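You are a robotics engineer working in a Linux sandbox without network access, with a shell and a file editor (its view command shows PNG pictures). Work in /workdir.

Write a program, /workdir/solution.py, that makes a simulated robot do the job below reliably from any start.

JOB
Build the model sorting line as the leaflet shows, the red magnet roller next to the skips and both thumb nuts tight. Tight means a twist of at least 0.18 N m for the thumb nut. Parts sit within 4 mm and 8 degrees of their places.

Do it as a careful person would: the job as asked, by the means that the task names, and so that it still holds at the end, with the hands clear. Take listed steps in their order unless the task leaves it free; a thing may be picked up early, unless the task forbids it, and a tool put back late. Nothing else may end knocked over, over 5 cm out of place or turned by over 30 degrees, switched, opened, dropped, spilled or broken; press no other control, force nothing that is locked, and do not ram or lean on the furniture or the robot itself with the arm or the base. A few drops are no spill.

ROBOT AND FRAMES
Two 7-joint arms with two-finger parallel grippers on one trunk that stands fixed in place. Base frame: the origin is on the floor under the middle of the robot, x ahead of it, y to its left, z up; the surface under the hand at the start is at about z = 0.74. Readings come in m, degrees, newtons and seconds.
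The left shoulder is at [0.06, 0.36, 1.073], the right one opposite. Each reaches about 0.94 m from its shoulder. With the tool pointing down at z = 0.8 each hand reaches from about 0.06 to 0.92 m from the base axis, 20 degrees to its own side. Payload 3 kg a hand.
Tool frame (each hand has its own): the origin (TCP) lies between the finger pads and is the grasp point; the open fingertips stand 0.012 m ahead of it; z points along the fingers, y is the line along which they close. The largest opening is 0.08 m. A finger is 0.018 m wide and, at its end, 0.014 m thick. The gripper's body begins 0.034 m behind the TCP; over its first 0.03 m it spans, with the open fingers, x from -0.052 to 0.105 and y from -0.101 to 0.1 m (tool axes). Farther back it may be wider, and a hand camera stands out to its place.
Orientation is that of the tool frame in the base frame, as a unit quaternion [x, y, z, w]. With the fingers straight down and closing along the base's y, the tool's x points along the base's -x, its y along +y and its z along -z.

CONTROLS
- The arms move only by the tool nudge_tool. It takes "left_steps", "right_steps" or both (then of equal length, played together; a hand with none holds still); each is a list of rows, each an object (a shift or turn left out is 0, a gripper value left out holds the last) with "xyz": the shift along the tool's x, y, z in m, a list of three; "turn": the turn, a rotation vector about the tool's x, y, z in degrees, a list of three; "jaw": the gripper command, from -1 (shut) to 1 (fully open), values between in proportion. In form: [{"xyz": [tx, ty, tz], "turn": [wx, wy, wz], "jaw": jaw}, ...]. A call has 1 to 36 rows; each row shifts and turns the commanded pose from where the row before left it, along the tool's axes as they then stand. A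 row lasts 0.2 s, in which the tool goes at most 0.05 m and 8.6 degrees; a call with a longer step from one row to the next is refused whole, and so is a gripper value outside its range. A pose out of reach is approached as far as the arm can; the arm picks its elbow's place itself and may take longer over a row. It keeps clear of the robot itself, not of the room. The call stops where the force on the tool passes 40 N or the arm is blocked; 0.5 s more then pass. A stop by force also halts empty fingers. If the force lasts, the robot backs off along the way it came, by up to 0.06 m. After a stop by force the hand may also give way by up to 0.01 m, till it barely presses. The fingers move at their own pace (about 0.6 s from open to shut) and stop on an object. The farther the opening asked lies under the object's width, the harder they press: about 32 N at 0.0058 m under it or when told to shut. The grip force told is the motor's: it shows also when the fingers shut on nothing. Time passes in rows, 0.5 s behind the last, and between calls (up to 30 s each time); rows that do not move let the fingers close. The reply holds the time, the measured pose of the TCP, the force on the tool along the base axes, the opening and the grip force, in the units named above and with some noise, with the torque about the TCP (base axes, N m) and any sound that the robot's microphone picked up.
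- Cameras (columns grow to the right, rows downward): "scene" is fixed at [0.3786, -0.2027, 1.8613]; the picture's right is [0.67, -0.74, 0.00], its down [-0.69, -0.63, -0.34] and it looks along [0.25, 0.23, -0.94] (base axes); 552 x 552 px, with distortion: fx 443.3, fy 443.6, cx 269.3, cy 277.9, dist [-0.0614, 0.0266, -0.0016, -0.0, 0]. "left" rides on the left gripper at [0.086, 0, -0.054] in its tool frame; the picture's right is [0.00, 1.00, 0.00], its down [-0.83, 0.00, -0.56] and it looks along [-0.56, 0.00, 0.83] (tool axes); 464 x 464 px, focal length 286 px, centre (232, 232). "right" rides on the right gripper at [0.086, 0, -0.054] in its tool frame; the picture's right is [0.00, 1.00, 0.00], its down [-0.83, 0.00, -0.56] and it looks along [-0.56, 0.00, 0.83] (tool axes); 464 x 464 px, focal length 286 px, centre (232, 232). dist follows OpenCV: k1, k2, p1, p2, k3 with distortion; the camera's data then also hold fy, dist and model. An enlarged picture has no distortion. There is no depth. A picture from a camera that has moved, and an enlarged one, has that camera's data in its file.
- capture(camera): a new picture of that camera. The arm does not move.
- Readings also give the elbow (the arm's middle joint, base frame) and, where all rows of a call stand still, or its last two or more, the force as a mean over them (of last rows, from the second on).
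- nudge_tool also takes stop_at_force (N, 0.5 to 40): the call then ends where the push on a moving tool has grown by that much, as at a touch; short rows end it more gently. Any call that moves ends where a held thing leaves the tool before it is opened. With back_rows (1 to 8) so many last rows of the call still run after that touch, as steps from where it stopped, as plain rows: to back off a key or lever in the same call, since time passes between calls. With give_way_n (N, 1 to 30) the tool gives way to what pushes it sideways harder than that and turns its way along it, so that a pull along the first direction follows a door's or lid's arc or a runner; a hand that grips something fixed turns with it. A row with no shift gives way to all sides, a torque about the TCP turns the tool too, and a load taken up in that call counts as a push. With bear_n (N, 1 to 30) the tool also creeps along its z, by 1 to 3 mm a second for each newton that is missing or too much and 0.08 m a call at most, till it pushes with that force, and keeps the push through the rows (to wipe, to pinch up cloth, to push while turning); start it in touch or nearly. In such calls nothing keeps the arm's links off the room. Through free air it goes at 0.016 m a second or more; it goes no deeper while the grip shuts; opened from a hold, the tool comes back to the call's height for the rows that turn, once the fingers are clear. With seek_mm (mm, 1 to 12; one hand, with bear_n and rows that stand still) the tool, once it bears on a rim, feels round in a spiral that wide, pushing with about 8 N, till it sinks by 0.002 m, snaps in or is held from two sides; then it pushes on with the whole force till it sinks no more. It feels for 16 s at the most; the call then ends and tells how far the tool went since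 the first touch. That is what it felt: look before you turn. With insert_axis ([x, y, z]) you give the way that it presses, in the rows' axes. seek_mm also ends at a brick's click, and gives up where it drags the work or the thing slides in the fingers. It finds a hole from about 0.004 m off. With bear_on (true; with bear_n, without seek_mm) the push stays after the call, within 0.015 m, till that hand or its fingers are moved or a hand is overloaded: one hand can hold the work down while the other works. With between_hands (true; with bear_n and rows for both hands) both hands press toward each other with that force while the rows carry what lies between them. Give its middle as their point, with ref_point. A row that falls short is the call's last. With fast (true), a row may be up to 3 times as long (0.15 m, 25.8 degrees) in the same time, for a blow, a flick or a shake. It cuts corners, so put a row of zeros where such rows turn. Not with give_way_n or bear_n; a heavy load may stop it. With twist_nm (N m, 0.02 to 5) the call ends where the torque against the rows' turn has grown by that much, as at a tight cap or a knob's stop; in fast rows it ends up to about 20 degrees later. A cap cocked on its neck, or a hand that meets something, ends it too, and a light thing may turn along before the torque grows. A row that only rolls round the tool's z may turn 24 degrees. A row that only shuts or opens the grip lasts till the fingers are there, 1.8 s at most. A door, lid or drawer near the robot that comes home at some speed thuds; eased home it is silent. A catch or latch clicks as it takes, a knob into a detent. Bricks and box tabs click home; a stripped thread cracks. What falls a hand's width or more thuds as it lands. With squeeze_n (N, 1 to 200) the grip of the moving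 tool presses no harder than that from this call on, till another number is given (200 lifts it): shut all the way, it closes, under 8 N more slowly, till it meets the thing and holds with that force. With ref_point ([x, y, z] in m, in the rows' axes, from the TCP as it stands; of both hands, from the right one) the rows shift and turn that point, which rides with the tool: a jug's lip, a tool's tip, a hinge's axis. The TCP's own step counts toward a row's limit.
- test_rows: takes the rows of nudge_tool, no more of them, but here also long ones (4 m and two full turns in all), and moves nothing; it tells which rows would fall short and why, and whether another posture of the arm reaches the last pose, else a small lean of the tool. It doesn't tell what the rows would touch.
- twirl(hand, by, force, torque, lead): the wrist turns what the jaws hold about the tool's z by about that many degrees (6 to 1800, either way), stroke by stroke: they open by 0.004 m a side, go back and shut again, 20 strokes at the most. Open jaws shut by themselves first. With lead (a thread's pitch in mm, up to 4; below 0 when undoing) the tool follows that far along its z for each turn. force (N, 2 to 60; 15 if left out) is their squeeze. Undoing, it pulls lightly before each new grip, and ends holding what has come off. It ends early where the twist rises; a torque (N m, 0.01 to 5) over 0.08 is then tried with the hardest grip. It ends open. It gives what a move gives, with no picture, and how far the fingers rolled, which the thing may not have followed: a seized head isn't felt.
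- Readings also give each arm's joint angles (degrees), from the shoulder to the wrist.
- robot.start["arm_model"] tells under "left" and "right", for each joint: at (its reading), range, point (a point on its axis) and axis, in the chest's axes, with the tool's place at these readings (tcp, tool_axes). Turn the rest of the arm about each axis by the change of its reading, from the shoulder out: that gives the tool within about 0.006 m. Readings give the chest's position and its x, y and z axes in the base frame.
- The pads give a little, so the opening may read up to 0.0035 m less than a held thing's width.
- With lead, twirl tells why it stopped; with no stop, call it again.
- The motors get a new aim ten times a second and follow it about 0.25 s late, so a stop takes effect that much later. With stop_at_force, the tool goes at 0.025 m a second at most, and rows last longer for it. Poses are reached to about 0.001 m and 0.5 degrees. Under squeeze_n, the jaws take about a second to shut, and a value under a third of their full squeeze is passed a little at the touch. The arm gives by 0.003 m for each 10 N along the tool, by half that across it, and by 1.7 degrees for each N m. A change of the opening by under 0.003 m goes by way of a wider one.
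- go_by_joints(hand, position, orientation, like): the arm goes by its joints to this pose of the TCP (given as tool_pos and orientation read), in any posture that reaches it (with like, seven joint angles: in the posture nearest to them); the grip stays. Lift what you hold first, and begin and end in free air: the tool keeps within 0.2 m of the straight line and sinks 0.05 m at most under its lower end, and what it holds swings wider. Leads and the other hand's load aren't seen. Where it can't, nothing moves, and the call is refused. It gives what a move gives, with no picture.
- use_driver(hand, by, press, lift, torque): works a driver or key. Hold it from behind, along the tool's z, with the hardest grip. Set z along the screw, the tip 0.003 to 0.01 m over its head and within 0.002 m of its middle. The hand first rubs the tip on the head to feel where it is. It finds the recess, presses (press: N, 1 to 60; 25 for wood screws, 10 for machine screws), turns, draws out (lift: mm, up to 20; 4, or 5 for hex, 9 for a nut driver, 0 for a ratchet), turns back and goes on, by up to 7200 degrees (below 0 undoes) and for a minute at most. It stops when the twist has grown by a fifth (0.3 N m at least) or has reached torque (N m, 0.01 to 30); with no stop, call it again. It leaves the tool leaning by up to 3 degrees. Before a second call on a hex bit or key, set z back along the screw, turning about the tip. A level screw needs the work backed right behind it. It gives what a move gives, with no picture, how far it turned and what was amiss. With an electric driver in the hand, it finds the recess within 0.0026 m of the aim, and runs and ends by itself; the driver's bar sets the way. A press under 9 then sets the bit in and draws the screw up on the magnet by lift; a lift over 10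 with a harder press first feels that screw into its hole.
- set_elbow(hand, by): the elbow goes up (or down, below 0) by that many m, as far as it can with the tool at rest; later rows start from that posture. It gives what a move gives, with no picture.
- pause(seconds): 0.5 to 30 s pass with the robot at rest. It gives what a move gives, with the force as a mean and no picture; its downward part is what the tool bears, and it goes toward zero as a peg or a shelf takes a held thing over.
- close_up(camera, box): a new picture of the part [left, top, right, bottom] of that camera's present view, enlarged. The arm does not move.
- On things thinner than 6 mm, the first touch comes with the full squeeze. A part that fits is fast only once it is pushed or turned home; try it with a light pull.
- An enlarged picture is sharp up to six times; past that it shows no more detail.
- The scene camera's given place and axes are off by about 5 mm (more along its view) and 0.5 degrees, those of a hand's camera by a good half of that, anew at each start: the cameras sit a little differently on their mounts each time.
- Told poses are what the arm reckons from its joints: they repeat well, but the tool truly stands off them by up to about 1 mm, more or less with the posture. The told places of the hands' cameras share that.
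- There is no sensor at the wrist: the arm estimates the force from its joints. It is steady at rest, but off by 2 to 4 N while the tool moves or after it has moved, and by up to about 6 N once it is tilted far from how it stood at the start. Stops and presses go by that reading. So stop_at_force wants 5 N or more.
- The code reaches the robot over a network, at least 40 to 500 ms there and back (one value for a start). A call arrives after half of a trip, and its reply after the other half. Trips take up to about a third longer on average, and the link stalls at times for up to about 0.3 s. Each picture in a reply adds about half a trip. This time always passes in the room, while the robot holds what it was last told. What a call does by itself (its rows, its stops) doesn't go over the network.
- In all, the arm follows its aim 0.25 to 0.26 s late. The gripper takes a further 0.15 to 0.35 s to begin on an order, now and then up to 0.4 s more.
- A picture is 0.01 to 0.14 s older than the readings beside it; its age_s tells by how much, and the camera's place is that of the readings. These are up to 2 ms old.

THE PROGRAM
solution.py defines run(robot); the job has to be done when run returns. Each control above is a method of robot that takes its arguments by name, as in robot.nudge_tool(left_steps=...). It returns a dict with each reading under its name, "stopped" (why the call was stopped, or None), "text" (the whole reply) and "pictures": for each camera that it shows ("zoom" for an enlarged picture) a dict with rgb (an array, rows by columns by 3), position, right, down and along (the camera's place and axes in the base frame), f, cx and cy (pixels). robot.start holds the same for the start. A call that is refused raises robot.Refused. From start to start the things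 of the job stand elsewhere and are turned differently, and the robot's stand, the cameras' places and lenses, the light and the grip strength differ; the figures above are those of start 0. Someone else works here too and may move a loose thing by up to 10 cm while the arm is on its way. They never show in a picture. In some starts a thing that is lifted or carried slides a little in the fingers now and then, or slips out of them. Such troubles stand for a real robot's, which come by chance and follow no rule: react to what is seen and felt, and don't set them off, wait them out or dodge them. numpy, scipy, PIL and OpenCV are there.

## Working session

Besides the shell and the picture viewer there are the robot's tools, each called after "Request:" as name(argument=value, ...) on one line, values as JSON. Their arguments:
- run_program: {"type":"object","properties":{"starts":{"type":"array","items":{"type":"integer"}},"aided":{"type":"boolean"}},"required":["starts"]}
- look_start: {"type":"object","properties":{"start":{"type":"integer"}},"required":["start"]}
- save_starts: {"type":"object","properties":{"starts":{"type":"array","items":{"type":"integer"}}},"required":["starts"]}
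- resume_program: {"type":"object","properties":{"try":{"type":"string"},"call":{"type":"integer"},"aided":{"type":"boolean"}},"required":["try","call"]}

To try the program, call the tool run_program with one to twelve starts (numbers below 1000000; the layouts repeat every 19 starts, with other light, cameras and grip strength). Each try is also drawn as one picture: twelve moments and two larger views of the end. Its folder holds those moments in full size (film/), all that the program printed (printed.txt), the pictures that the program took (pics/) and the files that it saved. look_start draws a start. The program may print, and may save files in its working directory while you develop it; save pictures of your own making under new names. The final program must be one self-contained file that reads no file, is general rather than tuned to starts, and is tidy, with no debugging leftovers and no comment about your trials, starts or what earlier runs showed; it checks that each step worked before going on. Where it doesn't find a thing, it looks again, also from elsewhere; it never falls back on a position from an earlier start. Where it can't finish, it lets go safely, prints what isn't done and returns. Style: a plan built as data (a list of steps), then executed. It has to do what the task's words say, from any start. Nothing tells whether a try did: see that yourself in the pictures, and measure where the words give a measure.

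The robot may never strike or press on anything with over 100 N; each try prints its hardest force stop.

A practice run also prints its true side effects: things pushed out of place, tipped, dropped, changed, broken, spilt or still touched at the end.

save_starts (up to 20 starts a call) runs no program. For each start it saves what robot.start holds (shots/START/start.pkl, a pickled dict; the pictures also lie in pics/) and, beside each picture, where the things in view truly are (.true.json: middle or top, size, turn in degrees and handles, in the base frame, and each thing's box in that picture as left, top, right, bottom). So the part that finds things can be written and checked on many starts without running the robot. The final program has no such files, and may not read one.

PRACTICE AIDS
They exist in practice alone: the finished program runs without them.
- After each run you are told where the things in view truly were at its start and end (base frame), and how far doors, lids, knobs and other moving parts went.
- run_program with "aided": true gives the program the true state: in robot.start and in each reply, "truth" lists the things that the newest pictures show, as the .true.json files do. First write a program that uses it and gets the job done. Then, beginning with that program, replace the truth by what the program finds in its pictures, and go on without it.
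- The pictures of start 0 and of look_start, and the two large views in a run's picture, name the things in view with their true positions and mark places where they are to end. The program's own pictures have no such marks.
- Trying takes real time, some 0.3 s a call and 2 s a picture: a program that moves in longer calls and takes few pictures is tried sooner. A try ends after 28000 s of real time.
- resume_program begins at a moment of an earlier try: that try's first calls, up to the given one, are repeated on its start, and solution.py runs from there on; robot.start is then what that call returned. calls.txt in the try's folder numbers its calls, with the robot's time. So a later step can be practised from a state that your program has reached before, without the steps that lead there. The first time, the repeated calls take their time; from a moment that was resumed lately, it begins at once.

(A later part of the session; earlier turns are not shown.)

```bash
cd /workdir; cat src/40_arm.py src/50_bench.py
```

```text
# ---------------------------------------------------------------------------
# One arm, with its gripper and camera
# ---------------------------------------------------------------------------

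ACROSS = 0.22  # how far (m) a hand may reach over to the other side
WOUND = 120  # the angle (degrees) from which on the shoulder, upper arm or forearm has rolled too near its stop

# How a part may have turned (degrees) and slid (mm along the tool's x and z) between the pads.
SLIDES = [(pitch, x, z) for pitch in (0, -7, 7, -16, 16, -28, 28) for x, z in ((0, 0), (0, 4), (-4, 1), (4, 1), (0, 9))]


class Setback(Exception):
    """Something did not go as planned; the step may be tried again."""


class Held(NamedTuple):
    kind: Kind
    grasp: Grasp


def jaw(opening):
    return min(1.0, 2 * opening / WIDEST - 1)


def way_out(tool):
    """The poses by which the open hand leaves a part: back along its fingers, then up."""
    back = tool @ shift(z=-22)
    return [back, lifted(back, 48)]


class Arm:
    def __init__(self, robot, name):
        self.robot, self.name = robot, name
        self.side = 1 if name == "left" else -1
        self.mount, self.offset, self.gain = NOMINAL_MOUNT, np.zeros(3), np.ones(3)
        self.held, self.lost, self.cramped = None, None, False
        self.read(robot.start)
        self.easy_joints = self.joints
        model = robot.start["arm_model"][name]
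        joints, tool_z = np.array(model["point"]), self.tool[:3, 2]
        self.shoulder = np.array(robot.start["chest position"]) + joints[0] @ np.array(robot.start["chest axes"])
        self.stretch = np.linalg.norm(joints[3] - joints[0]) + np.linalg.norm(joints[4] - joints[3])
        self.tool_length = (model["tcp"] - joints[4]) @ tool_z
        self.wrist_offset = np.linalg.norm(np.cross(model["tcp"] - joints[4], tool_z))
        self.roll_sign = np.sign(model["axis"][6] @ tool_z)
        self.roll_middle, self.roll_span = np.mean(model["range"][6]), np.ptp(model["range"][6]) / 2

    def read(self, reply):
        def reading(name):
            return reply[f"{self.name}_{name}"]

        self.tool = pose(reading("tool_pos") + self.offset, Rotation.from_quat(reading("orientation")).as_matrix())
        self.opening, self.joints = reading("opening"), [float(angle) for angle in reading("joint angles")]
        self.cramped = self.cramped or max(map(abs, self.joints[0:5:2])) > WOUND
        self.force, self.torque = np.array(reading("wrist_force")), np.array(reading("torque"))

    def call(self, control, **arguments):
        try:
            reply = getattr(self.robot, control)(**arguments)
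        except self.robot.Refused as refusal:
            raise Setback(f"{control} was refused: {refusal}") from refusal
        self.read(reply)
        return reply

    def load(self, tool=None):
        """The held part as a placed shape, with the tool at a pose or where it is."""
        tool = self.tool if tool is None else tool
        return [(self.held.kind.shape, tool @ inverse(self.held.grasp.tool))] if self.held else []

    def bulk(self, tool=None, opening=None):
        """The gripper and what it holds, as placed shapes."""
        tool = self.tool if tool is None else tool
        return gripper(tool, opening or self.opening) + self.load(tool)

    def loss(self, how):
        """Notes where the held part was last, and returns the setback of having lost it."""
        (_, place), = self.load()
        self.held, self.lost = None, (self.held.kind, place)
        return Setback(f"the {self.lost[0].name} {how}")

    # -- reach ----------------------------------------------------------------

    def posture(self, tool):
        """Reach to spare (m), the wrist's roll and the wrist's bearing from the shoulder (degrees) at a pose."""
        to_shoulder = self.shoulder - moved(tool, -Z * self.tool_length)
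        x, y, z = to_shoulder @ tool[:3, :3]
        spare = self.stretch - np.hypot(np.hypot(x, y) - self.wrist_offset, z)
        roll = self.roll_middle + wrapped(-self.roll_sign * np.degrees(np.arctan2(y, x)) - self.roll_middle)
        return spare, roll, np.degrees(np.arctan2(-to_shoulder[1], -to_shoulder[0]))

    def strain(self, tool):
        """0 for an easy pose, more for an awkward one, infinite for one out of reach."""
        spare, roll, _ = self.posture(tool)
        to_stop = self.roll_span - abs(roll - self.roll_middle)
        if spare < 3 * MM or to_stop < 10 or tool[1, 3] * self.side < -ACROSS:
            return np.inf
        return 1.5 * ramp(spare, 18 * MM, 0) + ramp(to_stop, 35, 10) + abs(roll) / 900

    def sweep(self, start, goal):
        """Poses from start to goal along a straight line, turning the way that the wrist can."""
        swings = [aligning(-Z, tool[:3, 2]) for tool in (start, goal)]
        levelled = [inverse(swing) @ tool @ DOWN for swing, tool in zip(swings, (start, goal))]
        yaws = [np.degrees(np.arctan2(tool[1, 0], tool[0, 0])) for tool in levelled]
        _, roll, bearing = np.subtract(self.posture(goal), (0, self.joints[6], self.posture(start)[2]))
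        rough = bearing - self.roll_sign * roll
        yaw = rough + wrapped(yaws[1] - yaws[0] - rough)
        swings = [to_twist(swing) for swing in swings]
        offset = goal[:3, 3] - start[:3, 3]
        count = 1 + int(max(np.linalg.norm(offset) / 0.029, (abs(yaw) + angle_between(start[:3, 2], goal[:3, 2])) / 8.3))
        return [pose(start[:3, 3] + offset * part) @ from_twist(swings[0] + (swings[1] - swings[0]) * part)
                @ turn(Z, yaws[0] + yaw * part) @ DOWN for part in np.arange(1, count + 1) / count]

    # -- motion ---------------------------------------------------------------

    def nudge(self, rows, **limits):
        """Runs the rows, and says why they were stopped, if they were."""
        for first in range(0, len(rows), 36):
            reply = self.call("nudge_tool", **{f"{self.name}_steps": rows[first:first + 36]}, **limits)
            if self.held and self.opening < max(self.held.grasp.width - 6 * MM, self.held.grasp.width / 3):
                raise self.loss("slipped out of the fingers")
            if reply["stopped"]:
                return reply["stopped"]
        return None

    def glide(self, poses, step=30, opening=None, **limits):
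        """Goes through the poses in rows of at most step mm, and says why it was stopped, if it was."""
        rows, here = [], self.tool
        for goal in poses:
            distance, angle = gap(here, goal)
            count = 1 + int(max(distance / (step * MM), angle / min(8.4, step)))
            start, twist = here, to_twist(inverse(here) @ goal)
            for part in np.arange(1, count + 1) / count:
                there = start @ from_twist(twist * part)
                row, here = to_twist(inverse(here) @ there), there
                rows.append({"xyz": row[:3].tolist(), "turn": np.degrees(row[3:]).tolist()})
        if opening is not None:
            rows[0]["jaw"] = jaw(opening)
        return self.nudge([*rows, {}], **limits)

    def move(self, poses, within=2.0, step=30, opening=None):
        """Goes through free air, and corrects the last pose until it is met within so many mm."""
        for _ in range(3):
            stopped = self.glide(poses, step, opening)
            if stopped:
                raise Setback(f"the {self.name} arm was stopped: {stopped}")
            poses, opening = poses[-1:], None
            distance, angle = gap(self.tool, poses[0])
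            if distance < within * MM and angle < within:
                return
        if distance > max(within, 5) * MM or angle > 4:
            self.cramped = True
            raise Setback(f"the {self.name} arm does not reach its pose")

    def unwind(self, goal):
        """Rises to the height of a goal, and goes there by the joints, into an easy posture."""
        risen = pose(Z * max(0.0, goal[2, 3] - self.tool[2, 3])) @ self.tool
        self.glide([risen, pose(X * min(0.0, goal[0, 3] + 0.1 - risen[0, 3])) @ risen])
        self.cramped = False
        self.call("go_by_joints", hand=self.name, position=(goal[:3, 3] - self.offset).tolist(),
                  orientation=Rotation.from_matrix(goal[:3, :3]).as_quat().tolist(), like=self.easy_joints)

    def set_jaws(self, opening, **limits):
        self.nudge([{"jaw": jaw(opening)}, {}], **limits)

    def grip(self, tool, opening, width):
        """Comes down to a pose from above it, and shuts the fingers on something so wide."""
        back, high = way_out(tool)
        self.move([high, back], within=3, opening=opening)
        self.move([tool @ shift(z=-17)], within=1.2)
        if self.glide([tool], step=4, stop_at_force=9):
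            self.glide([back, high])
            raise Setback("the fingers met something on their way down")
        self.set_jaws(0, give_way_n=12)
        if not -4.5 * MM < self.opening - width < 2.5 * MM or self.opening < MM:
            self.let_go(opening)
            raise Setback("the fingers did not close on the part")

    def let_go(self, opening):
        """Opens the fingers and draws them clear."""
        self.held = None
        self.set_jaws(opening)
        back, high = way_out(self.tool)
        self.glide([back], step=8)
        self.move([high], within=5)

    def press(self, force, **search):
        """Bears straight down with a force."""
        return self.nudge([{}] * 6, bear_n=force, insert_axis=(-self.tool[2, :3]).tolist(), **search)

    def screw(self, travel, pitch, torque):
        """Turns a nut down by at most travel (mm) with the hardest grip; says whether the twist rose to the torque."""
        angle = 360 * travel / pitch
        while angle > 30:
            reply = self.call("twirl", hand=self.name, by=min(angle, 1800), lead=pitch, torque=torque, force=60)
            if reply["stopped"]:
                return "torque asked" in reply["stopped"]
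            angle -= max(reply["fingers rolled"], 90)
        return False

    # -- camera ---------------------------------------------------------------

    def look(self, balance=False):
        """The whole view, evened out in brightness. To balance is to find the camera's colour cast from it."""
        picture = self.robot.capture(camera=self.name)["pictures"][self.name]
        if balance:
            rough = View(picture, self, 1).wood_gain()
            self.gain = rough * View(picture, self, rough).wood_gain()
        brightness = View(picture, self, self.gain).wood_gain().mean()
        return View(picture, self, self.gain * np.clip(brightness, 0.8, 1.3))

    def close_up(self, view, points):
        """An enlarged picture of the part of the view round the points, exposed like the view."""
        pixels = np.clip(view.project(points)[0], 0, view.size)
        half = int(np.clip(np.ptp(pixels, axis=0).max() * 0.55 + 8, 39, view.size.min() / 2))
        if half > 0.36 * view.size.min():
            return view
        middle = (pixels.min(axis=0) + pixels.max(axis=0)) / 2
        left, top = (int(value) - half for value in np.clip(middle, half, view.size - half))
        box_px = [left, top, left + 2 * half, top + 2 * half]
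        picture = self.robot.close_up(camera=self.name, box=box_px)["pictures"]["zoom"]
        exposure = view.smooth[top:top + 2 * half, left:left + 2 * half].mean() / (picture["rgb"] * self.gain).mean()
        return View(picture, self, self.gain * exposure)

    def calibrate(self, view, base):
        """Finds how the camera sits, from the open pads and the level base; returns the base's fit."""
        halves = [BASE.corners[BASE.corners[:, 1] * side > 0] for side in SIDES]
        base_views = [view] + [self.close_up(view, moved(base, half)) for half in halves]
        pad_views = [self.close_up(view, moved(self.tool, pad.corners)) for pad in OPEN_PADS.solids]
        for pad_view in pad_views:
            pad_view.fingers = [(Shape([SHANK]), place) for _, place in pad_view.fingers]
        fit = fit_shape(BASE, base, base_views, firmness(10, 3), reaches=(6, 4, 2, 1, 0.5, 0.5))
        seen = inverse(view.camera) @ fit.place
        for reaches in ((8, 6, 4, 2, 1), (3, 2, 1, 0.5), (1, 0.5)):
            self.mount = inverse(self.tool) @ turned_about(view.camera, aligning((view.camera @ seen)[:3, 2], Z))
            pads = fit_shape(OPEN_PADS, self.tool, pad_views, firmness(4, (0.01, 0.01, 0.4)), reaches=reaches)
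            self.mount = inverse(pads.place) @ view.camera
        return fit._replace(place=view.camera @ seen, support=min(fit.support, pads.support + 0.2))

    def measure_held(self, view, others):
        """Finds how the part now sits between the pads."""
        kind, grasp = self.held
        (shape, place), = self.load()
        views = [self.close_up(view, moved(place, shape.corners))]
        firm = firmness((5, 0.5, 5), (1.5, 10, 1.5), grasp.tool)
        best = None
        for pitch, x, z in SLIDES:
            slid = self.tool @ shift(x, 0, z) @ turn(Y, pitch) @ inverse(grasp.tool)
            fit = fit_shape(shape, slid, views, firm, others, (4, 2.5, 1.5, 1, 0.5))
            if best is None or fit.evidence > best.evidence + 8 * MM:
                best = fit
            if best.support > 0.95 or (best.support > 0.75 and pitch):
                break
        if best.support < 0.5:
            raise Setback(f"the {kind.name} is not seen in the fingers")
        self.held = Held(kind, grasp._replace(tool=inverse(best.place) @ self.tool))


def viewpoint(point, distance, pitch, yaw):
    """The tool pose whose camera faces a point; at a pitch of 0 the fingers hang straight down."""
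    attitude = turn(Z, yaw) @ turn(Y, pitch) @ DOWN
    return pose(point) @ attitude @ pose(-moved(NOMINAL_MOUNT, Z * distance))


# ---------------------------------------------------------------------------
# What stands on the table
# ---------------------------------------------------------------------------

KIT = {FRAME: 2, ROLLER: 4, MAGNET_ROLLER: 1, YELLOW_SKIP: 1, GREEN_SKIP: 1, CHUTE: 1, PILLAR: 2, BRIDGE: 1, NUT: 2}
WELL_SEEN = 0.6
CLEARLY = 45 * MM  # by how much more evidence a part is believed to have toppled or turned over
SPARE_SPOTS = [(-150, -120), (-150, 120), (-150, 0), (145, 70), (145, -70), (0, -240), (-160, 280), (-160, -260)]


class Thing:
    """A loose part. A doubted one was missing at the last look, but is still kept clear of."""

    def __init__(self, kind, place, doubted=False):
        self.kind, self.place, self.doubted = kind, place, doubted

    @property
    def middle(self):
        return moved(self.place, self.kind.shape.centre)


class Built:
    """A part in its seat, which is a pose in the base's frame."""

    def __init__(self, kind, seat):
        self.kind, self.seat = kind, seat


class Bench:
    """The base's pose, the parts built into it and the loose ones, as last seen."""

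    def __init__(self):
        self.base, self.first_base, self.leaflet = None, None, []
        self.built, self.loose, self.overhead = [], [], []
        self.upset = False  # after a mishap, parts may lean and may lie on others

    def ground(self):
        return [(TABLE, self.base), (BOARD, self.base)]

    def standing(self, without=None):
        """All that is on or over the table, as placed shapes."""
        fixed = [] if self.base is None else [BASE, HOLDERS]
        items = [(shape, self.base) for shape in fixed if shape is not without] + self.leaflet + self.overhead
        items += [(part.kind.shape, self.base @ part.seat) for part in self.built]
        return items + [(thing.kind.shape, thing.place) for thing in self.loose if thing is not without]

    def in_sight(self, without=None):
        """Those of them that may hide a part from a camera."""
        doubted = [thing.place for thing in self.loose if thing.doubted]
        return [(shape, place) for shape, place in self.standing(without)
                if shape is not LEAFLET and not any(place is other for other in doubted)]

    def without(self, *things):
        """The bench as it would be with some parts gone."""
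        other = copy.copy(self)
        other.built = [part for part in self.built if part not in things]
        other.loose = [thing for thing in self.loose if thing not in things]
        return other

    def under(self, items):
        """The bench with a gripper over it."""
        other = copy.copy(self)
        other.overhead = items
        return other

    def in_way(self, kind, place):
        """The loose parts that lie where a part is to come down."""
        way = Obstacles([(kind.shape, lifted(place, mm)) for mm in (0, 15, 30)])
        return [thing for thing in self.loose if way.clearance([(thing.kind.shape, thing.place)], MM) < MM]

    def floor_under(self, point):
        x, y, _ = moved(inverse(self.base), point) / MM
        return moved(self.base, np.array([x, y, floor_at(x, y)]) * MM)

    def spare_places(self, kind, up):
        """Poses with room all round, in which a part could be put down with one of its directions up."""
        obstacles = Obstacles(self.standing())
        spots = [self.floor_under(moved(self.base, np.r_[spot, 0] * MM)) for spot in SPARE_SPOTS]
        spots.sort(key=lambda spot: -min([0.15] + [np.linalg.norm(thing.middle - spot) for thing in self.loose]))
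        for spot, yaw in itertools.product(spots, range(0, 360, 90)):
            place = kind.resting(turn(Z, yaw) @ aligning(up, Z), spot)
            if obstacles.clearance([(kind.shape, place)], 25 * MM) >= 25 * MM:
                yield place

    def at_hand(self, kind):
        return [thing for thing in self.loose if thing.kind is kind and not thing.doubted]

    def lacking(self, kind):
        return KIT[kind] - len(self.at_hand(kind)) - sum(part.kind is kind for part in self.built)

    def adopt(self, kind, seat):
        """Counts a loose part that sits in the seat as built; says whether there was one."""
        for thing in self.at_hand(kind):
            distance, angle = kind.off_seat(thing.place, self.base @ seat)
            if distance < 3.7 * MM and angle < 6:
                self.loose.remove(thing)
                self.built.append(Built(kind, seat))
                return True
        return False

    def find_base(self, view, level):
        """The base's pose if the view shows it, else None."""
        mask = view.mask("slate") & ~view.draw(view.fingers, grow=3)
        for pixel, area in blobs(view, mask, level):
            places = likely_places(BASE_PLATE, view, mask, pixel, level) if area > 0.012 else []
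            for place, offset in itertools.product(places, (0, -5, 5)):
                rough = fit_shape(BASE, shift(offset) @ place, [view], firmness(20, (1, 1, 10)), reaches=(16, 10, 6, 3, 2, 1))
                if rough.support > 0.8:
                    return rough.place
        return None

    def find_leaflet(self, view):
        """Places the leaflet where a view from the front shows the most print."""
        ys, zs = np.meshgrid(np.arange(-340, 340, 2), np.arange(40, 200, 2))
        pixels = view.project(moved(self.base, np.stack([262 + zs / 2, ys, zs], axis=-1) * MM))[0]
        face = cv2.remap(view.smooth.mean(axis=2), np.float32(pixels), None, cv2.INTER_LINEAR, borderMode=cv2.BORDER_REPLICATE)
        inked = ramp(abs(np.gradient(np.log(face + 10), axis=1)), 0.02, 0.06).mean(axis=0)
        best = np.convolve(np.sqrt(inked), np.ones(LEAFLET_WIDTH // 2 + 2), "same").argmax()
        self.leaflet = [(LEAFLET, self.base @ shift(y=ys[0, best]))]
        return True

    def refit_base(self, views, others=()):
        """Measures the base again, for it has a little play between its stops; says False if it is clearly not there."""
        shape = base_shape(tuple(tuple(np.round(part.seat[:2, 3] / MM)) for part in self.built if part.seat[2, 3] < 0))
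        others = [*others, *(item for item in self.in_sight(BASE) if item[0] is not FRAME.shape)]
        fit = fit_shape(shape, self.base, views, firmness((1, 1, 0.4), (0.1, 0.1, 0.4)), others, (3, 2, 1, 0.5),
                        self.first_base)
        if fit.support > WELL_SEEN:
            self.base = fit.place
        return fit.evidence > -40 * MM

    def scan(self, arm):
        """Checks the known parts against a new picture, and looks in it for those that are lacking."""
        view = arm.look()
        for thing in self.loose:
            shape, others = thing.kind.shape, self.in_sight(thing)
            share, fill = view.cover(shape, thing.place, others)
            if share > 0.5 and view.project(thing.middle)[1] < 0.4 and (thing.doubted or fill < 0.55):
                fit = fit_shape(shape, thing.place, [view], firmness(2, 2, pose(shape.centre)), others, (3, 2, 1))
                thing.doubted = fit.support < (0.8 if thing.doubted else WELL_SEEN)
                thing.place = thing.place if thing.doubted else self.grounded(thing.kind, fit.place)
        self.search(view)
        return view

    def search(self, view):
        for paint in sorted(dict.fromkeys(kind.paint for kind in KIT), key=lambda paint: paint == "black"):
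            for shade in [paint] + ["lit white"] * (paint == "white" and self.upset):
                tried = []
                while self.add_one(view, paint, view.mask(shade), tried):
                    pass

    def add_one(self, view, paint, mask, tried):
        """Tries to make out one more lacking part of a paint in a mask; says whether there may be more to try."""
        kinds = [kind for kind in KIT if kind.paint == paint and self.lacking(kind) > 0]
        if not kinds:
            return False
        level = moved(self.base, Z * BOARD_TOP * MM)[2]
        parts = [item for item in self.in_sight() if item[0] not in (BASE, HOLDERS)]
        known = view.draw(view.fingers, grow=3) | view.draw(parts, paint, grow=3)
        if paint in ("black", "white"):
            known |= view.draw([*self.leaflet, (LABEL, self.base)], grow=3)
        votes = np.where(known | (view.draw(parts) & ~mask), 0.4, mask)
        for pixel, area in blobs(view, mask & ~known, level):
            x, y, _ = moved(inverse(self.base), view.on_level(pixel, level + 15 * MM))
            largest = 5 * max(kind.shape.radius for kind in kinds) ** 2
            if (2e-4 < area < largest and -0.4 < x < 0.33 and abs(y) < 0.65
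                    and all(np.linalg.norm(pixel - other) > 5 for other in tried)):
                tried.append(pixel)
                self.make_out(view, [(kind, place) for height in self.levels(view, pixel) for kind in kinds
                                     for place in likely_places(kind, view, votes, pixel, height)])
                return True
        return False

    def levels(self, view, pixel):
        """The heights at which a part that shows at a pixel may lie."""
        floor = self.floor_under(view.on_level(pixel, self.base[2, 3]))[2]
        yield floor
        props = Obstacles(self.in_sight())
        for level in floor + np.arange(15, 120, 15) * MM if self.upset else ():
            spot = view.on_level(pixel, level + 10 * MM)[:2]
            near = ((props.low[:, :2] - 35 * MM < spot) & (spot < props.high[:, :2] + 35 * MM)).all(axis=1)
            if (near & (abs(props.high[:, 2] - level - 12 * MM) < 20 * MM)).any():
                yield level

    def make_out(self, view, guesses):
        """Fits the guesses, first to the view and then to an enlargement, and keeps the best if it is good."""
        others, close = self.in_sight(), view
        sink, tilt = (8, 15) if self.upset else (3, 4)
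        for reaches, least in (((8, 5, 3, 2), 0.5), ((3, 2, 1, 0.5), WELL_SEEN)):
            fits = []
            for kind, place in guesses:
                upright = inverse(place) @ pose(moved(place, kind.shape.centre))
                firm = firmness((15, 15, sink), (tilt, tilt, 15), upright)
                fit = fit_shape(kind.shape, place, [close], firm, others, reaches, known=False)
                share, fill = view.cover(kind.shape, fit.place, others)
                if fit.support > least and share > 0.45 and fill > 0.6 and self.could_lie(kind, fit.place):
                    toppled = fit.place[2, 2] < 0.7 and kind.spindle is None
                    fits.append((fit.evidence - kind.off_rest(fit.place) * MM - CLEARLY * toppled, kind, fit.place))
            if not fits:
                return
            guesses = [(kind, place) for _, kind, place in sorted(fits, key=lambda fit: -fit[0])]
            kind, place = guesses[0]
            guesses += [(kind, place @ alias) for alias in (*kind.aliases, kind.over)]
            if close is view and least < WELL_SEEN:
                close = view.arm.close_up(view, moved(place, kind.shape.corners))
        found = Thing(kind, self.grounded(kind, place))
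        doubted = {np.linalg.norm(thing.middle - found.middle): thing for thing in self.loose
                   if thing.kind is kind and thing.doubted}
        if len(doubted) >= self.lacking(kind) or min(doubted, default=np.inf) < kind.shape.radius:
            self.loose.remove(doubted[min(doubted)])
        self.loose.append(found)

    def could_lie(self, kind, place):
        """Whether a part could rest so: near something that bears it, and not sunk into anything."""
        fixed = Obstacles([*self.ground(), *self.leaflet, (SLAB, self.base)])
        parts = Obstacles([item for item in self.in_sight() if item[0] not in (BASE, HOLDERS)])
        return (fixed.clearance([(kind.shape, lifted(place, 8))], MM) > 0
                and parts.clearance([(SPECK, place @ pose(kind.shape.centre))], MM) > 0
                and Obstacles(self.ground() + self.standing()).clearance([(kind.shape, place)], 9 * MM) < 8 * MM)

    def grounded(self, kind, place):
        """A measured pose, raised if it lies partly under the table or the board."""
        corners = moved(inverse(self.base) @ place, kind.shape.corners) / MM
        floor = min(floor_at(x, y) for x, y, _ in corners)
        return lifted(kind.righted(place), max(0.0, min(floor, BOARD_TOP) - corners[:, 2].min()))

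    def examine(self, arm, thing):
        """Measures a loose part again from close by, unless it is hidden, and says whether it is still there."""
        view, kind = self.scan(arm), thing.kind
        if thing in self.loose:
            fit = self.sight(view, kind, [thing.place], thing)
            if fit.support >= WELL_SEEN:
                thing.place, thing.doubted = self.grounded(kind, fit.place), False
            elif view.cover(kind.shape, thing.place, self.in_sight(thing))[0] > 0.25:
                thing.doubted = True
                self.search(view)
        return thing in self.at_hand(kind)

    def sight(self, view, kind, starts, thing=None):
        """The best fit of a part from several starting poses, in an enlargement of the view."""
        close = view.arm.close_up(view, np.vstack([moved(start, kind.shape.corners) for start in starts]))
        firm, others = firmness(2.5, 2.5, pose(kind.shape.centre)), self.in_sight(thing)
        starts = starts + [starts[0] @ alias for alias in kind.aliases]
        best = max((fit_shape(kind.shape, start, [close], firm, others) for start in starts), key=lambda fit: fit.evidence)
        over = fit_shape(kind.shape, best.place @ kind.over, [close], firm, others)
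        return over if over.evidence > best.evidence + CLEARLY and kind.spindle is None else best


def floor_at(x, y):
    """The height of what a loose part would lie on, all in mm in the base's frame."""
    for solid in (BASE.solids[0], BOARD.solids[0]):
        low, high = solid.corners.min(axis=0) / MM, solid.corners.max(axis=0) / MM
        if low[0] < x < high[0] and low[1] < y < high[1]:
            return high[2]
    return TABLE_TOP


def blobs(view, mask, level):
    """The patches of a mask, largest first: a pixel in each and its area (m2) at the level."""
    mask = cv2.morphologyEx(np.uint8(mask), cv2.MORPH_OPEN, np.ones((3, 3), np.uint8))
    _, _, stats, pixels = cv2.connectedComponentsWithStats(mask)
    found = [(pixel, count * (view.project(view.on_level(pixel, level))[1] / view.focal) ** 2)
             for pixel, count in zip(pixels[1:], stats[1:, cv2.CC_STAT_AREA])]
    return sorted(found, key=lambda blob: -blob[1])
```

```bash
cd /workdir; cat src/60_planner.py; cat dev/hooks.py dev/ho.py dev/drop.py
```

```text
# ---------------------------------------------------------------------------
# Choosing grasps and ways
# ---------------------------------------------------------------------------

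STEEPEST = 62  # how far (degrees) the tool may be tilted at the table
MEETING = np.array([-150, 0, 160])  # where (mm, in the base's frame) one hand gives a part to the other


class Stance(NamedTuple):
    """Where the tool takes or leaves a part, and how wide the fingers are to open there."""
    cost: float
    tool: np.ndarray
    opening: float
    place: np.ndarray


class Site:
    """A part's pose among its surroundings, where it is to be taken (with a lean, if need be) or left.

    The margin is the least room (mm) for the hand; the fingers need a fifth of it.
    """

    def __init__(self, bench, kind, place, thing=None, margin=3.0):
        self.kind, self.place, self.thing, self.taking = kind, place, thing, thing is not None
        self.margin = margin * MM
        self.ground, self.others = Obstacles(bench.ground()), Obstacles(bench.standing(thing))
        self.part = Obstacles([(kind.shape, place)])
        self.foot = moved(place, kind.shape.corners)[:, 2].min()

    def stance(self, arm, grasp, limit=np.inf, swing=180):
        """The cheapest stance that is within reach, clear of everything and costs less than the limit, or None.

        Swing is how far (degrees) the hand may turn from how it now stands.
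        """
        best, places = None, self.place @ self.kind.twins
        tools = places @ grasp.tool
        tilts = np.degrees(np.arccos(np.clip(-tools[:, 2, 2], -1, 1)))
        turning = np.degrees(np.arccos(np.clip(tools[:, :3, 0] @ arm.tool[:3, 0], -1, 1)))
        costs = tilts / 45 + turning / 900
        for index in np.argsort(costs):
            if costs[index] >= limit:
                break
            if tilts[index] > STEEPEST or turning[index] > swing or tools[index, 1, 3] * arm.side < -ACROSS:
                continue
            closing, spot = tools[index, :3, 1], tools[index, :3, 3]
            outward = np.cross(closing * (closing @ (spot - arm.shoulder)), Z)
            for lean in (0, 3, 6, 9, 13) if self.taking else (0,):
                tool = turned_about(tools[index], turn(outward, lean), np.r_[spot[:2], self.foot])
                strain = arm.strain(tool)
                if costs[index] + lean / 8 + strain < limit:
                    tightness, opening = self.tightness(tool, grasp.width)
                    cost = costs[index] + lean / 8 + strain + tightness
                    if cost < limit:
                        limit, best = cost, Stance(cost, tool, opening, places[index])
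                if strain < 0.3:
                    break
        return best

    def tightness(self, tool, width):
        """A cost for how little room the gripper has, and the opening that leaves the most."""
        back, high = way_out(tool)
        poses = [tool, tool @ shift(z=-10), back, lifted(back, 22), high]
        hands = [(HAND, at) for at in poses]
        hand_room = 10 * MM
        for obstacles in (self.ground, self.part, self.others):
            hand_room = obstacles.clearance(hands, hand_room) if hand_room > self.margin else 0
        if hand_room <= self.margin or self.ground.clearance(fingers(tool, width), self.margin) < self.margin / 3:
            return np.inf, None
        best, best_room = None, self.margin / 5
        for extra in (20, 14, 10, 7, 5, 3, 2) if self.taking else (12, 8, 5, 3, 2):
            opening = min(width + extra * MM, WIDEST)
            pair = [finger for at in poses for finger in fingers(at, opening)]
            room = self.part.clearance(pair, self.others.clearance(pair, 6 * MM))
            if room > best_room:
                best, best_room = opening, room
            if room > 5.5 * MM:
                break
        if best is None:
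            return np.inf, None
        return 2.5 * ramp(hand_room, 10 * MM, 0) ** 2 + 1.5 * ramp(best_room, 4 * MM, 0), best


class Move(NamedTuple):
    arm: Arm
    thing: Thing
    grasp: Grasp
    cost: float


def grasp_cost(grasp, tried):
    """A grasp's cost, which grows each time that it or one like it is tried."""
    return grasp.cost + sum(other.width == grasp.width and gap(other.tool, grasp.tool)[0] < 6 * MM for other in tried)


def best_move(arms, bench, things, seat, tried):
    """The arm, loose part and grasp by which one of the things gets to the seat most easily, or None."""
    sources = [Site(bench, thing.kind, thing.place, thing) for thing in things]
    goal = Site(bench.without(*things) if len(things) == 1 else bench, things[0].kind, seat)
    grasps = [(grasp_cost(grasp, tried), grasp) for grasp in goal.kind.grasps if not grasp.makeshift]
    limit, best = np.inf, None
    for (cost, grasp), arm in itertools.product(sorted(grasps, key=lambda pair: pair[0]), arms):
        reached = [source for source in sources if source.place[1, 3] * arm.side > -ACROSS - source.kind.shape.radius]
        leave = reached and goal.stance(arm, grasp, limit - cost)
        for source in reached if leave else ():
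            take = source.stance(arm, grasp, limit - cost - leave.cost)
            if take:
                best = Move(arm, source.thing, grasp, cost + take.cost + leave.cost)
                limit = best.cost - 0.05
    return best


def ways_to_take(arms, bench, thing, tried):
    """Every arm and grasp by which a loose part can be taken at all, the easiest first."""
    source, moves = Site(bench, thing.kind, thing.place, thing), []
    for arm, grasp in itertools.product(arms, thing.kind.grasps):
        stance = source.stance(arm, grasp)
        if stance:
            moves.append(Move(arm, thing, grasp, stance.cost + grasp_cost(grasp, tried)))
    return sorted(moves, key=lambda move: move.cost)


def spare_stance(bench, arm, held, ups, margin):
    """An easy stance that puts a held part down where there is room, with the first direction up that can be."""
    best = None
    for up in ups:
        if angle_between(held.grasp.tool[:3, 2], -up) < STEEPEST + 1 and best is None:
            for place in bench.spare_places(held.kind, up):
                limit = best.cost - 0.5 if best else np.inf
                best = Site(bench, held.kind, place, margin=margin).stance(arm, held.grasp, limit) or best
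    return best


def best_drag(arms, bench, thing):
    """An arm, the pose of its shut fingertips on a loose part, and a step that takes the part into the open; or None."""
    def merit(step):
        gaps = [others.clearance([(shape, pose(step * part) @ lifted(thing.place, 4))], 40 * MM) for part in (0.5, 1)]
        reach = max(arm.posture(pose(thing.middle + step) @ DOWN)[0] for arm in arms)
        return gaps[1] + 1.5 * min(0, reach - 30 * MM) if min(gaps) > 0 else -np.inf

    shape, others = thing.kind.shape, Obstacles(bench.standing(thing))
    skin = np.vstack([moved(thing.place, solid.skin) for solid in shape.solids])
    steps = [moved(turn(Z, yaw), X * mm * MM) for mm in (12, 25, 45) for yaw in range(0, 360, 30)]
    for step in sorted((step for step in steps if merit(step) > -np.inf), key=merit, reverse=True)[:16]:
        spot = thing.middle - unit(step) * 6 * MM
        spot[2] = skin[np.linalg.norm((skin - spot)[:, :2], axis=1) < 12 * MM, 2].max()
        tools = [(arm, pose(spot) @ turn(Y, -lean) @ turn(Z, yaw) @ DOWN @ shift(z=-12))
                 for arm, lean, yaw in itertools.product(arms, (0, 15, 30), range(0, 360, 30))]
        for arm, tool in sorted(tools, key=lambda pair: pair[0].strain(pair[1]) + 10 * pair[1][2, 2]):
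            way = [pose(step * part) @ lifted(tool, mm) for part in (0, 0.5, 1) for mm in (-4, 15, 40)]
            if all(arm.strain(at) < np.inf and others.clearance(gripper(at, 0), 3 * MM) > 2 * MM for at in way):
                return arm, tool, step
    return None


class Handover(NamedTuple):
    """How the part is to hang between the hands, the grasp that takes it over, and how wide each hand opens."""
    place: np.ndarray
    grasp: Grasp
    giver_opening: float
    taker_opening: float


def grasps_for(bench, arm, kind, seat):
    """The grasps with which an arm can set a part into a seat, each with its cost there."""
    goal = Site(bench, kind, seat)
    stances = [(grasp, goal.stance(arm, grasp)) for grasp in kind.grasps if not grasp.makeshift]
    return [(grasp, grasp.cost + stance.cost) for grasp, stance in stances if stance]


def best_handover(bench, giver, held, taker, grasps):
    """How the other hand can take a held part over with one of the grasps, the hands meeting in a V; or None."""
    (kind, first), options = held, []
    for (grasp, cost), twin in itertools.product(grasps, kind.twins):
        second = grasp._replace(tool=twin @ grasp.tool)
        one, other = first.tool[:3, 2], second.tool[:3, 2]
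        spread = angle_between(one, other)
        if 70 < spread < 150:
            up, left = -unit(one + other), unit(one - other) * taker.side
            between = pose((first.tool[:3, 3] + second.tool[:3, 3]) / 2, np.c_[np.cross(left, up), left, up])
            place = pose(moved(bench.base, MEETING * MM)) @ inverse(between)
            strain = giver.strain(place @ first.tool) + taker.strain(place @ second.tool)
            if strain < np.inf:
                options.append((cost + strain + abs(spread - 100) / 40, place, second))
    best, limit = None, np.inf
    for cost, place, second in sorted(options, key=lambda option: option[0]):
        hands = [gripper(place @ grasp.tool, grasp.width) for grasp in (first, second)]
        if cost < limit and Obstacles(hands[0]).clearance(hands[1], 4 * MM) >= 4 * MM:
            rooms = [Site(bench.under(hand), kind, place, margin=8).tightness(place @ grasp.tool, grasp.width)
                     for hand, grasp in zip(hands[::-1], (first, second))]
            if cost + rooms[0][0] + rooms[1][0] < limit:
                best, limit = Handover(place, second, rooms[0][1], rooms[1][1]), cost + rooms[0][0] + rooms[1][0] - 0.3
    return best


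def roundabout(arms, bench, things, seat, tried):
    """A move after which a part can be put down upright, or else be handed over, or at least be turned; or None."""
    for thing in things:
        cleared, kind = bench.without(thing), thing.kind
        moves = ways_to_take(arms, bench, thing, tried)
        takers = {arm: (other, grasps_for(bench, other, kind, seat)) for arm, other in (arms, arms[::-1]) if moves}
        sequels = (lambda arm, held: spare_stance(cleared, arm, held, [Z], margin=3),
                   lambda arm, held: best_handover(cleared, arm, held, *takers[arm]),
                   lambda arm, held: spare_stance(cleared, arm, held, kind.rests, margin=3))
        for sequel, move in itertools.product(sequels, moves):
            if sequel(move.arm, Held(kind, move.grasp)):
                return move
    return None


def hindrances(plan, near, limit):
    """As few of the near parts as have to be gone for a plan to cost less than the limit; none if that does not help."""
    def helps(gone):
        move = gone and plan(*gone)
        return move and move.cost < limit

    if not helps(near):
        return []
    for thing in near[::-1]:
        fewer = [other for other in near if other is not thing]
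        near = fewer if helps(fewer) else near
    return near


def free_way(bench, arm, goal, opening):
    """Poses that lead up, across and down to the goal, clear of all that is known to stand about."""
    def bulk(tool):
        return arm.bulk(tool, opening)

    def lowest(tool):
        return min(moved(place, shape.corners)[:, 2].min() for shape, place in bulk(tool))

    def raised(tool, height):
        return pose(Z * max(0.0, height - lowest(tool))) @ tool

    obstacles = Obstacles(bench.standing())
    hop = arm.sweep(arm.tool, goal)
    if len(hop) <= 2 and all(obstacles.clearance(bulk(tool), 3 * MM) > 2 * MM for tool in hop):
        return hop
    floor = min(lowest(arm.tool), lowest(goal)) if bench.base is None else moved(bench.base, Z * 92 * MM)[2]
    for drawn_in, height in itertools.product((0, 0.1, 0.2), floor + np.array([0, 0.03, 0.05, 0.08])):
        start, end = raised(arm.tool, height), raised(goal, height)
        inward = pose(-X * drawn_in)
        across = [raised(tool, height) for tool in arm.sweep(inward @ start, inward @ end)]
        if drawn_in:
            parts = np.linspace(0.2, 1, 5)
            across = [*(pose(-X * drawn_in * part) @ start for part in parts), *across,
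                      *(pose(-X * drawn_in * (1 - part)) @ end for part in parts)]
        room = min([15 * MM] + [0.8 * obstacles.clearance(bulk(tool), 20 * MM) for tool in (start, end)
                                if height > floor + 0.07])
        if all(obstacles.clearance(bulk(tool), room) >= room for tool in across):
            return [start, start, *across, goal]
    raise Setback("there is no free way")



# ======== development hooks (not part of the final program) ========
import pickle, time, traceback, os
np.set_printoptions(precision=2, suppress=True, linewidth=200)
DEV = dict(n=0, t0=time.time(), truth=None, save=True)
def tw(T):
    t = to_twist(T); return np.r_[t[:3] * 1e3, np.degrees(t[3:])].round(2)
def log(*a):
    with open('log.txt', 'a') as f: print(f'[{DEV["n"]}]', *a, file=f)
def wrap(obj, name):
    def deco(f):
        old = getattr(obj, name)
        setattr(obj, name, lambda *a, **k: f(old, *a, **k))
    return deco
@wrap(View, '__init__')
def _(old, s, picture, arm, gain):
    old(s, picture, arm, gain); s.rgb = np.asarray(picture['rgb']); s.pic = picture; s.opening = arm.opening; s.gain = gain
def overlay(view, items, others=()):
    im = view.rgb[:, :, ::-1].copy()
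    for shape, place in items:
        e = Edges(shape, place, view, [o for o in others if o[1] is not place])
        if not len(e.points): continue
        e.search(place, 0.7 * MM); m = e.misses(place)
        for (u, v), t, mm, ps in zip(view.project(moved(place, e.points))[0], e.trust, m, e.pixel_size):
            c = (0, 255, 0) if t > 0.3 and abs(mm) < ps + 0.25 * MM else ((0, 0, 255) if t <= 0.3 else (255, 0, 255))
            cv2.circle(im, (int(round(u * 4)), int(round(v * 4))), 4, c, -1, shift=2)
    return im[::-1, ::-1].copy()
def snap(tag, view, items, others=()):
    os.makedirs('dbg', exist_ok=True); DEV['k'] = DEV.get('k', 0) + 1
    name = f'dbg/{DEV["k"]:03d}_{DEV["n"]}_{tag}'
    cv2.imwrite(name + '.jpg', overlay(view, items, others), [cv2.IMWRITE_JPEG_QUALITY, 88])
    return name
def dump(name, view, **extra):
    pickle.dump(dict(pic={k: view.pic[k] for k in ('rgb', 'f', 'cx', 'cy')}, tool=view.tool, opening=view.opening, gain=view.gain, mount=view.arm.mount, **extra), open(name + '.pkl', 'wb'))
def state(bench):
    return dict(base=bench.base, leaflet=[p for _, p in bench.leaflet], built=[(p.kind.name, p.seat) for p in bench.built], loose=[(t.kind.name, t.place, t.doubted) for t in bench.loose])
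class Counting:
    def __init__(s, robot): s._r = robot; s.start = robot.start; s.Refused = robot.Refused
    def __getattr__(s, name):
        f = getattr(s._r, name)
        def g(**k):
            DEV['n'] += 1
            if DEV['n'] > DEV.get('cap', 750): raise KeyboardInterrupt('cap')
            r = f(**k); DEV['reply'] = r; DEV['time'] = r.get('time_s', DEV.get('time'))
            if r.get('truth'): DEV['truth'] = r['truth']
            txt = r.get('text', '')
            stops = [l for l in txt.splitlines() if l.startswith('stops so far')]
            new_stop = stops and stops != DEV.get('stops'); DEV['stops'] = stops or DEV.get('stops')
            if new_stop: log('  FORCE STOP', [fr.name + ':' + str(fr.lineno) for fr in traceback.extract_stack()[-14:-1] if fr.name not in ('_', '<lambda>')], r.get('left_wrist_force'), r.get('right_wrist_force'))
            if name in ('twirl',) or new_stop or 'sound' in txt.lower() or 'heard' in txt.lower():
                log('  reply', name, {a: b for a, b in k.items() if 'steps' not in a}, '|', r.get('stopped'), '|', ' '.join(l for l in txt.splitlines() if not l.startswith(('left_', 'right_', 'chest', 'time_s')))[:400])
            return r
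        return g
LAST = {}
_fit = fit_shape
def fit_shape(shape, place, views, firm, others=(), *a, **k):
    f = _fit(shape, place, views, firm, others, *a, **k); LAST.update(fit=f, views=views, shape=shape, others=others, start=place); return f
@wrap(Arm, 'calibrate')
def _(old, s, view, base):
    b = old(s, view, base); log(s.name, 'mount', tw(inverse(NOMINAL_MOUNT) @ s.mount), 'base', tw(b.place), round(b.support, 2)); snap('calib', view, [(BASE, b.place)]); return b
@wrap(Bench, 'scan')
def _(old, s, arm):
    before = {id(t): t.doubted for t in s.loose}; st = state(s); t0 = time.process_time(); n0 = DEV['n']
    v = old(s, arm)
    ch = [('+' if id(t) not in before else '?') + f'{t.kind.name} {moved(inverse(s.base), t.middle) * 1e3} tilt {angle_between(t.place[:3, 2], Z):.0f}' for t in s.loose if before.get(id(t)) != t.doubted]
    if ch or DEV['n'] - n0 > 1:
        log('scan', arm.name, f'{time.process_time() - t0:.1f}s {DEV["n"] - n0} pics', '; '.join(ch))
        dump(snap('scan', v, [(t.kind.shape, t.place) for t in s.loose], s.in_sight()), v, state=st)
    return v
@wrap(Bench, 'make_out')
def _(old, s, view, guesses):
    before = list(s.loose); n0 = DEV['n']; st = state(s); others = s.in_sight(); old(s, view, guesses)
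    new = [t for t in s.loose if t not in before]
    if DEV['n'] > n0:
        v = LAST['views'][0]
        dump(snap('found' if new else 'reject', v, [(t.kind.shape, t.place) for t in new] or [(LAST['shape'], LAST['fit'].place)], others), v, state=st, guesses=[(k.name, p) for k, p in guesses])
@wrap(Bench, 'examine')
def _(old, s, arm, thing):
    p = thing.place; LAST.clear()
    DEV['examining'] = True
    try: return old(s, arm, thing)
    finally: DEV['examining'] = False
@wrap(Arm, 'measure_held')
def _(old, s, view, others):
    g = s.held.grasp.tool; kind = s.held.kind
    try: old(s, view, others)
    finally:
        v = LAST['views'][0]; (shape, place), = s.load()
        f = _fit(shape, place, [v], firmness(.001, .001), others, (0.5,))
        log('held', kind.name, 'change(tool)', tw(inverse(s.held.grasp.tool) @ g), 'support', round(f.support, 2), 'opening', s.opening)
        dump(snap('held', v, [(shape, place)], others), v, grasp=g, kind=kind.name, state=state(DEV['job'].bench))
@wrap(Bench, 'refit_base')
def _(old, s, views, others=()):
    b = s.base
    try: return old(s, views, others)
    finally:
        log('base', tw(inverse(s.first_base) @ LAST['fit'].place), 'support', round(LAST['fit'].support, 2))
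        for v in {id(v): v for v in views}.values(): dump(snap('base', v, [(LAST['shape'], LAST['fit'].place)], LAST['others']), v, state=state(s), first=s.first_base, before=b, held=v.arm.held and (v.arm.held.kind.name, v.arm.held.grasp.tool))
@wrap(Bench, 'sight')
def _(old, s, view, kind, starts, thing=None):
    f = old(s, view, kind, starts, thing); v = LAST['views'][0]; tag = 'examine' if DEV.get('examining') else 'sight'
    log(tag, kind.name, 'off', (moved(f.place, kind.shape.centre) - moved(starts[0], kind.shape.centre)) * 1e3, round(kind.off_seat(f.place, starts[0])[1], 1), 'support', round(f.support, 2))
    dump(snap(tag, v, [(kind.shape, f.place)], s.in_sight(thing)), v, state=state(s), starts=starts, place=starts[0], kind=kind.name)
    return f
@wrap(Arm, 'press')
def _(old, s, force, **k):
    t = s.tool; r = old(s, force, **k); log('  press', k, (s.tool[:3, 3] - t[:3, 3]) * 1e3, s.force, (r or '')[30:70]); return r
@wrap(Arm, 'glide')
def _(old, s, poses, step=30, opening=None, **limits):
    f0 = s.force; r = old(s, poses, step, opening, **limits)
    if limits or DEV.get('verbose'): log('  glide off', (s.tool[:3, 3] - poses[-1][:3, 3]) * 1e3, tw(s.tool @ inverse(poses[-1]))[3:], 'dF', s.force - f0, (r or '')[:17])
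    return r
@wrap(Arm, 'move')
def _(old, s, poses, within=2.0, *a, **k):
    n0 = DEV['n']; old(s, poses, within, *a, **k)
    if within <= 1: log('  move', DEV['n'] - n0, 'calls off', (s.tool[:3, 3] - poses[-1][:3, 3]) * 1e3, tw(s.tool @ inverse(poses[-1]))[3:])
@wrap(Job, '__init__')
def _(old, s, robot):
    DEV['job'] = s; old(s, Counting(robot))
@wrap(Job, 'take')
def _(old, s, move):
    arm, thing, grasp, cost = move
    log('TAKE', arm.name, thing.kind.name, moved(inverse(s.bench.base), thing.middle) * 1e3, 'grasp', grasp.tool[:3, 3] * 1e3, 'x', grasp.tool[:3, 0], 'z', grasp.tool[:3, 2], f'cost {cost:.1f} cpu {time.process_time():.0f} real {time.time() - DEV["t0"]:.0f} sim {DEV["time"]}')
    return old(s, move)
_sb = Setback.__init__
def _init(s, *a): log('SETBACK', *a); Exception.__init__(s, *a)
Setback.__init__ = _init
_run = run
def run(robot):
    try: (globals().get('dev_run') or _run)(robot)
    except (Exception, KeyboardInterrupt): log(traceback.format_exc()[-900:])
    log('END', 'todo', len(DEV['job'].todo) if 'job' in DEV else '', 'sim', DEV.get('time'), f'cpu {time.process_time():.0f} real {time.time() - DEV["t0"]:.0f}')
@wrap(Arm, 'set_jaws')
def _(old, s, opening, **limits):
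    t = s.tool; old(s, opening, **limits)
    if limits: log('  shut moved', tw(inverse(t) @ s.tool), 'F', s.force, 'opening', s.opening)
@wrap(Bench, 'find_leaflet')
def _(old, s, view):
    r = old(s, view); log('leaflet y', round((inverse(s.base) @ s.leaflet[0][1])[1, 3] * 1e3)); dump(snap('leaflet', view, []), view, state=state(s)); return r
@wrap(Arm, 'unwind')
def _(old, s, goal):
    log('UNWIND', s.name, s.joints, s.tool[:3, 3]); old(s, goal); log('  unwound', s.joints, s.tool[:3, 3] - goal[:3, 3], s.opening)
@wrap(Arm, 'read')
def _(old, s, reply):
    was = s.cramped; old(s, reply); m = DEV.setdefault('jmax', {}); m[s.name] = np.maximum(m.get(s.name, 0), np.abs(s.joints))
    if s.cramped and not was: log('  cramped', s.name, s.joints, s.tool[:3, 3], s.tool[:3, 2])
_run2 = run
def run(robot):
    _run2(robot); log('JMAX', DEV.get('jmax'))

DEV['cap'] = 900
@wrap(Job, 'get_bearings')
def _(old, s):
    old(s); s.todo = s.todo[7:]; DEV['rng'] = np.random.default_rng(int(abs(s.bench.first_base[:3, 3].sum()) * 1e7)); DEV['seen'] = set()
@wrap(Job, 'choose')
def _(old, s, step):
    key = (step.kind.name, step.where); DEV['ho'] = False
    if key not in DEV['seen'] and (DEV['seen'].add(key) or DEV['rng'].random() < 0.55):
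        b, seat = s.bench, s.bench.base @ step.seat; th = b.at_hand(step.kind)[0]
        moves = [m for m in ways_to_take(s.arms, b, th, []) if m.cost < 4 and abs(m.grasp.tool[2, 2]) < 0.85][:10]
        for i in DEV['rng'].permutation(len(moves)):
            m = moves[i]; o = s.other(m.arm)
            if best_handover(b.without(th), m.arm, Held(step.kind, m.grasp), o, grasps_for(b, o, step.kind, seat)):
                DEV['ho'] = True; return m
    return old(s, step)
@wrap(Job, 'seating')
def _(old, s, arm, step, swing=180):
    if DEV.get('ho'):
        DEV['ho'] = False
        if s.hand_over(arm, s.bench.base @ step.seat): raise Setback('handed over on purpose')
    return old(s, arm, step, swing)
for _n in ('put_down', 'hand_over', 'make_room', 'drag'):
    @wrap(Job, _n)
    def _(old, s, *a, _n=_n, **k):
        t0 = time.process_time(); log('>>', _n, k); r = old(s, *a, **k); log('<<', _n, bool(r), f'{time.process_time() - t0:.1f}s', [a.joints for a in s.arms]); return r

DEV['cap'] = 900
@wrap(Job, 'aim')
def _(old, s, arm, step):
    if 'rng' not in DEV: DEV['rng'] = np.random.default_rng(int(abs(s.bench.first_base[:3, 3].sum()) * 1e7)); DEV['dropped'] = set()
    key = (step.kind.name, step.where)
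    odds = {FRAME: 0.15, ROLLER: 0.12, MAGNET_ROLLER: 0.2, YELLOW_SKIP: 0.25, GREEN_SKIP: 0.25, CHUTE: 0.3, PILLAR: 0.25, BRIDGE: 0.3, NUT: 0.25}[step.kind]
    if key not in DEV['dropped']:
        DEV['dropped'].add(key); DEV['drop'] = DEV['rng'].random() < odds
    try: return old(s, arm, step)
    finally: DEV['drop'] = False
@wrap(Arm, 'nudge')
def _(old, s, rows, **limits):
    if DEV.get('drop') and s.held and len(rows) > 8:
        DEV['drop'] = False; k = int(len(rows) * DEV['rng'].uniform(0.3, 0.9)); rows = [dict(r) for r in rows[:min(k, 35)]]
        rows[-3]['jaw'] = jaw(s.held.grasp.width + 0.012)
        s.call('nudge_tool', **{f'{s.name}_steps': rows}); log('FORCED DROP', s.held.kind.name, 'over', moved(inverse(DEV['job'].bench.base), s.tool[:3, 3]) * 1e3)
        s.call('nudge_tool', **{f'{s.name}_steps': [{'jaw': -1}, {}]})
        if s.opening < max(s.held.grasp.width - 6 * MM, s.held.grasp.width / 3): raise s.loss('slipped out of the fingers')
        raise Setback('drop failed')
    return old(s, rows, **limits)
for _n in ('put_down', 'hand_over', 'make_room', 'drag'):
    @wrap(Job, _n)
    def _(old, s, *a, _n=_n, **k):
        t0 = time.process_time(); log('>>', _n, k); r = old(s, *a, **k); log('<<', _n, bool(r), f'{time.process_time() - t0:.1f}s'); return r

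@wrap(Job, 'lower')
def _(old, s, arm, step, stance):
    key = ('low', step.kind.name, step.where)
    if key not in DEV['dropped'] and (DEV['dropped'].add(key) or DEV['rng'].random() < 0.09):
        h = step.depth + DEV['rng'].uniform(-4, 12)
        arm.move([lifted(stance.tool, step.depth + 12)], step=10); arm.glide([lifted(stance.tool, h)], step=3, stop_at_force=8)
        arm.call('nudge_tool', **{f'{arm.name}_steps': [{'jaw': jaw(stance.opening)}, {}]}); log('FORCED DROP at seat', step.kind.name, round(h - step.depth, 1))
        e = arm.loss('slipped out of the fingers'); arm.glide(way_out(arm.tool)); raise e
    return old(s, arm, step, stance)
```

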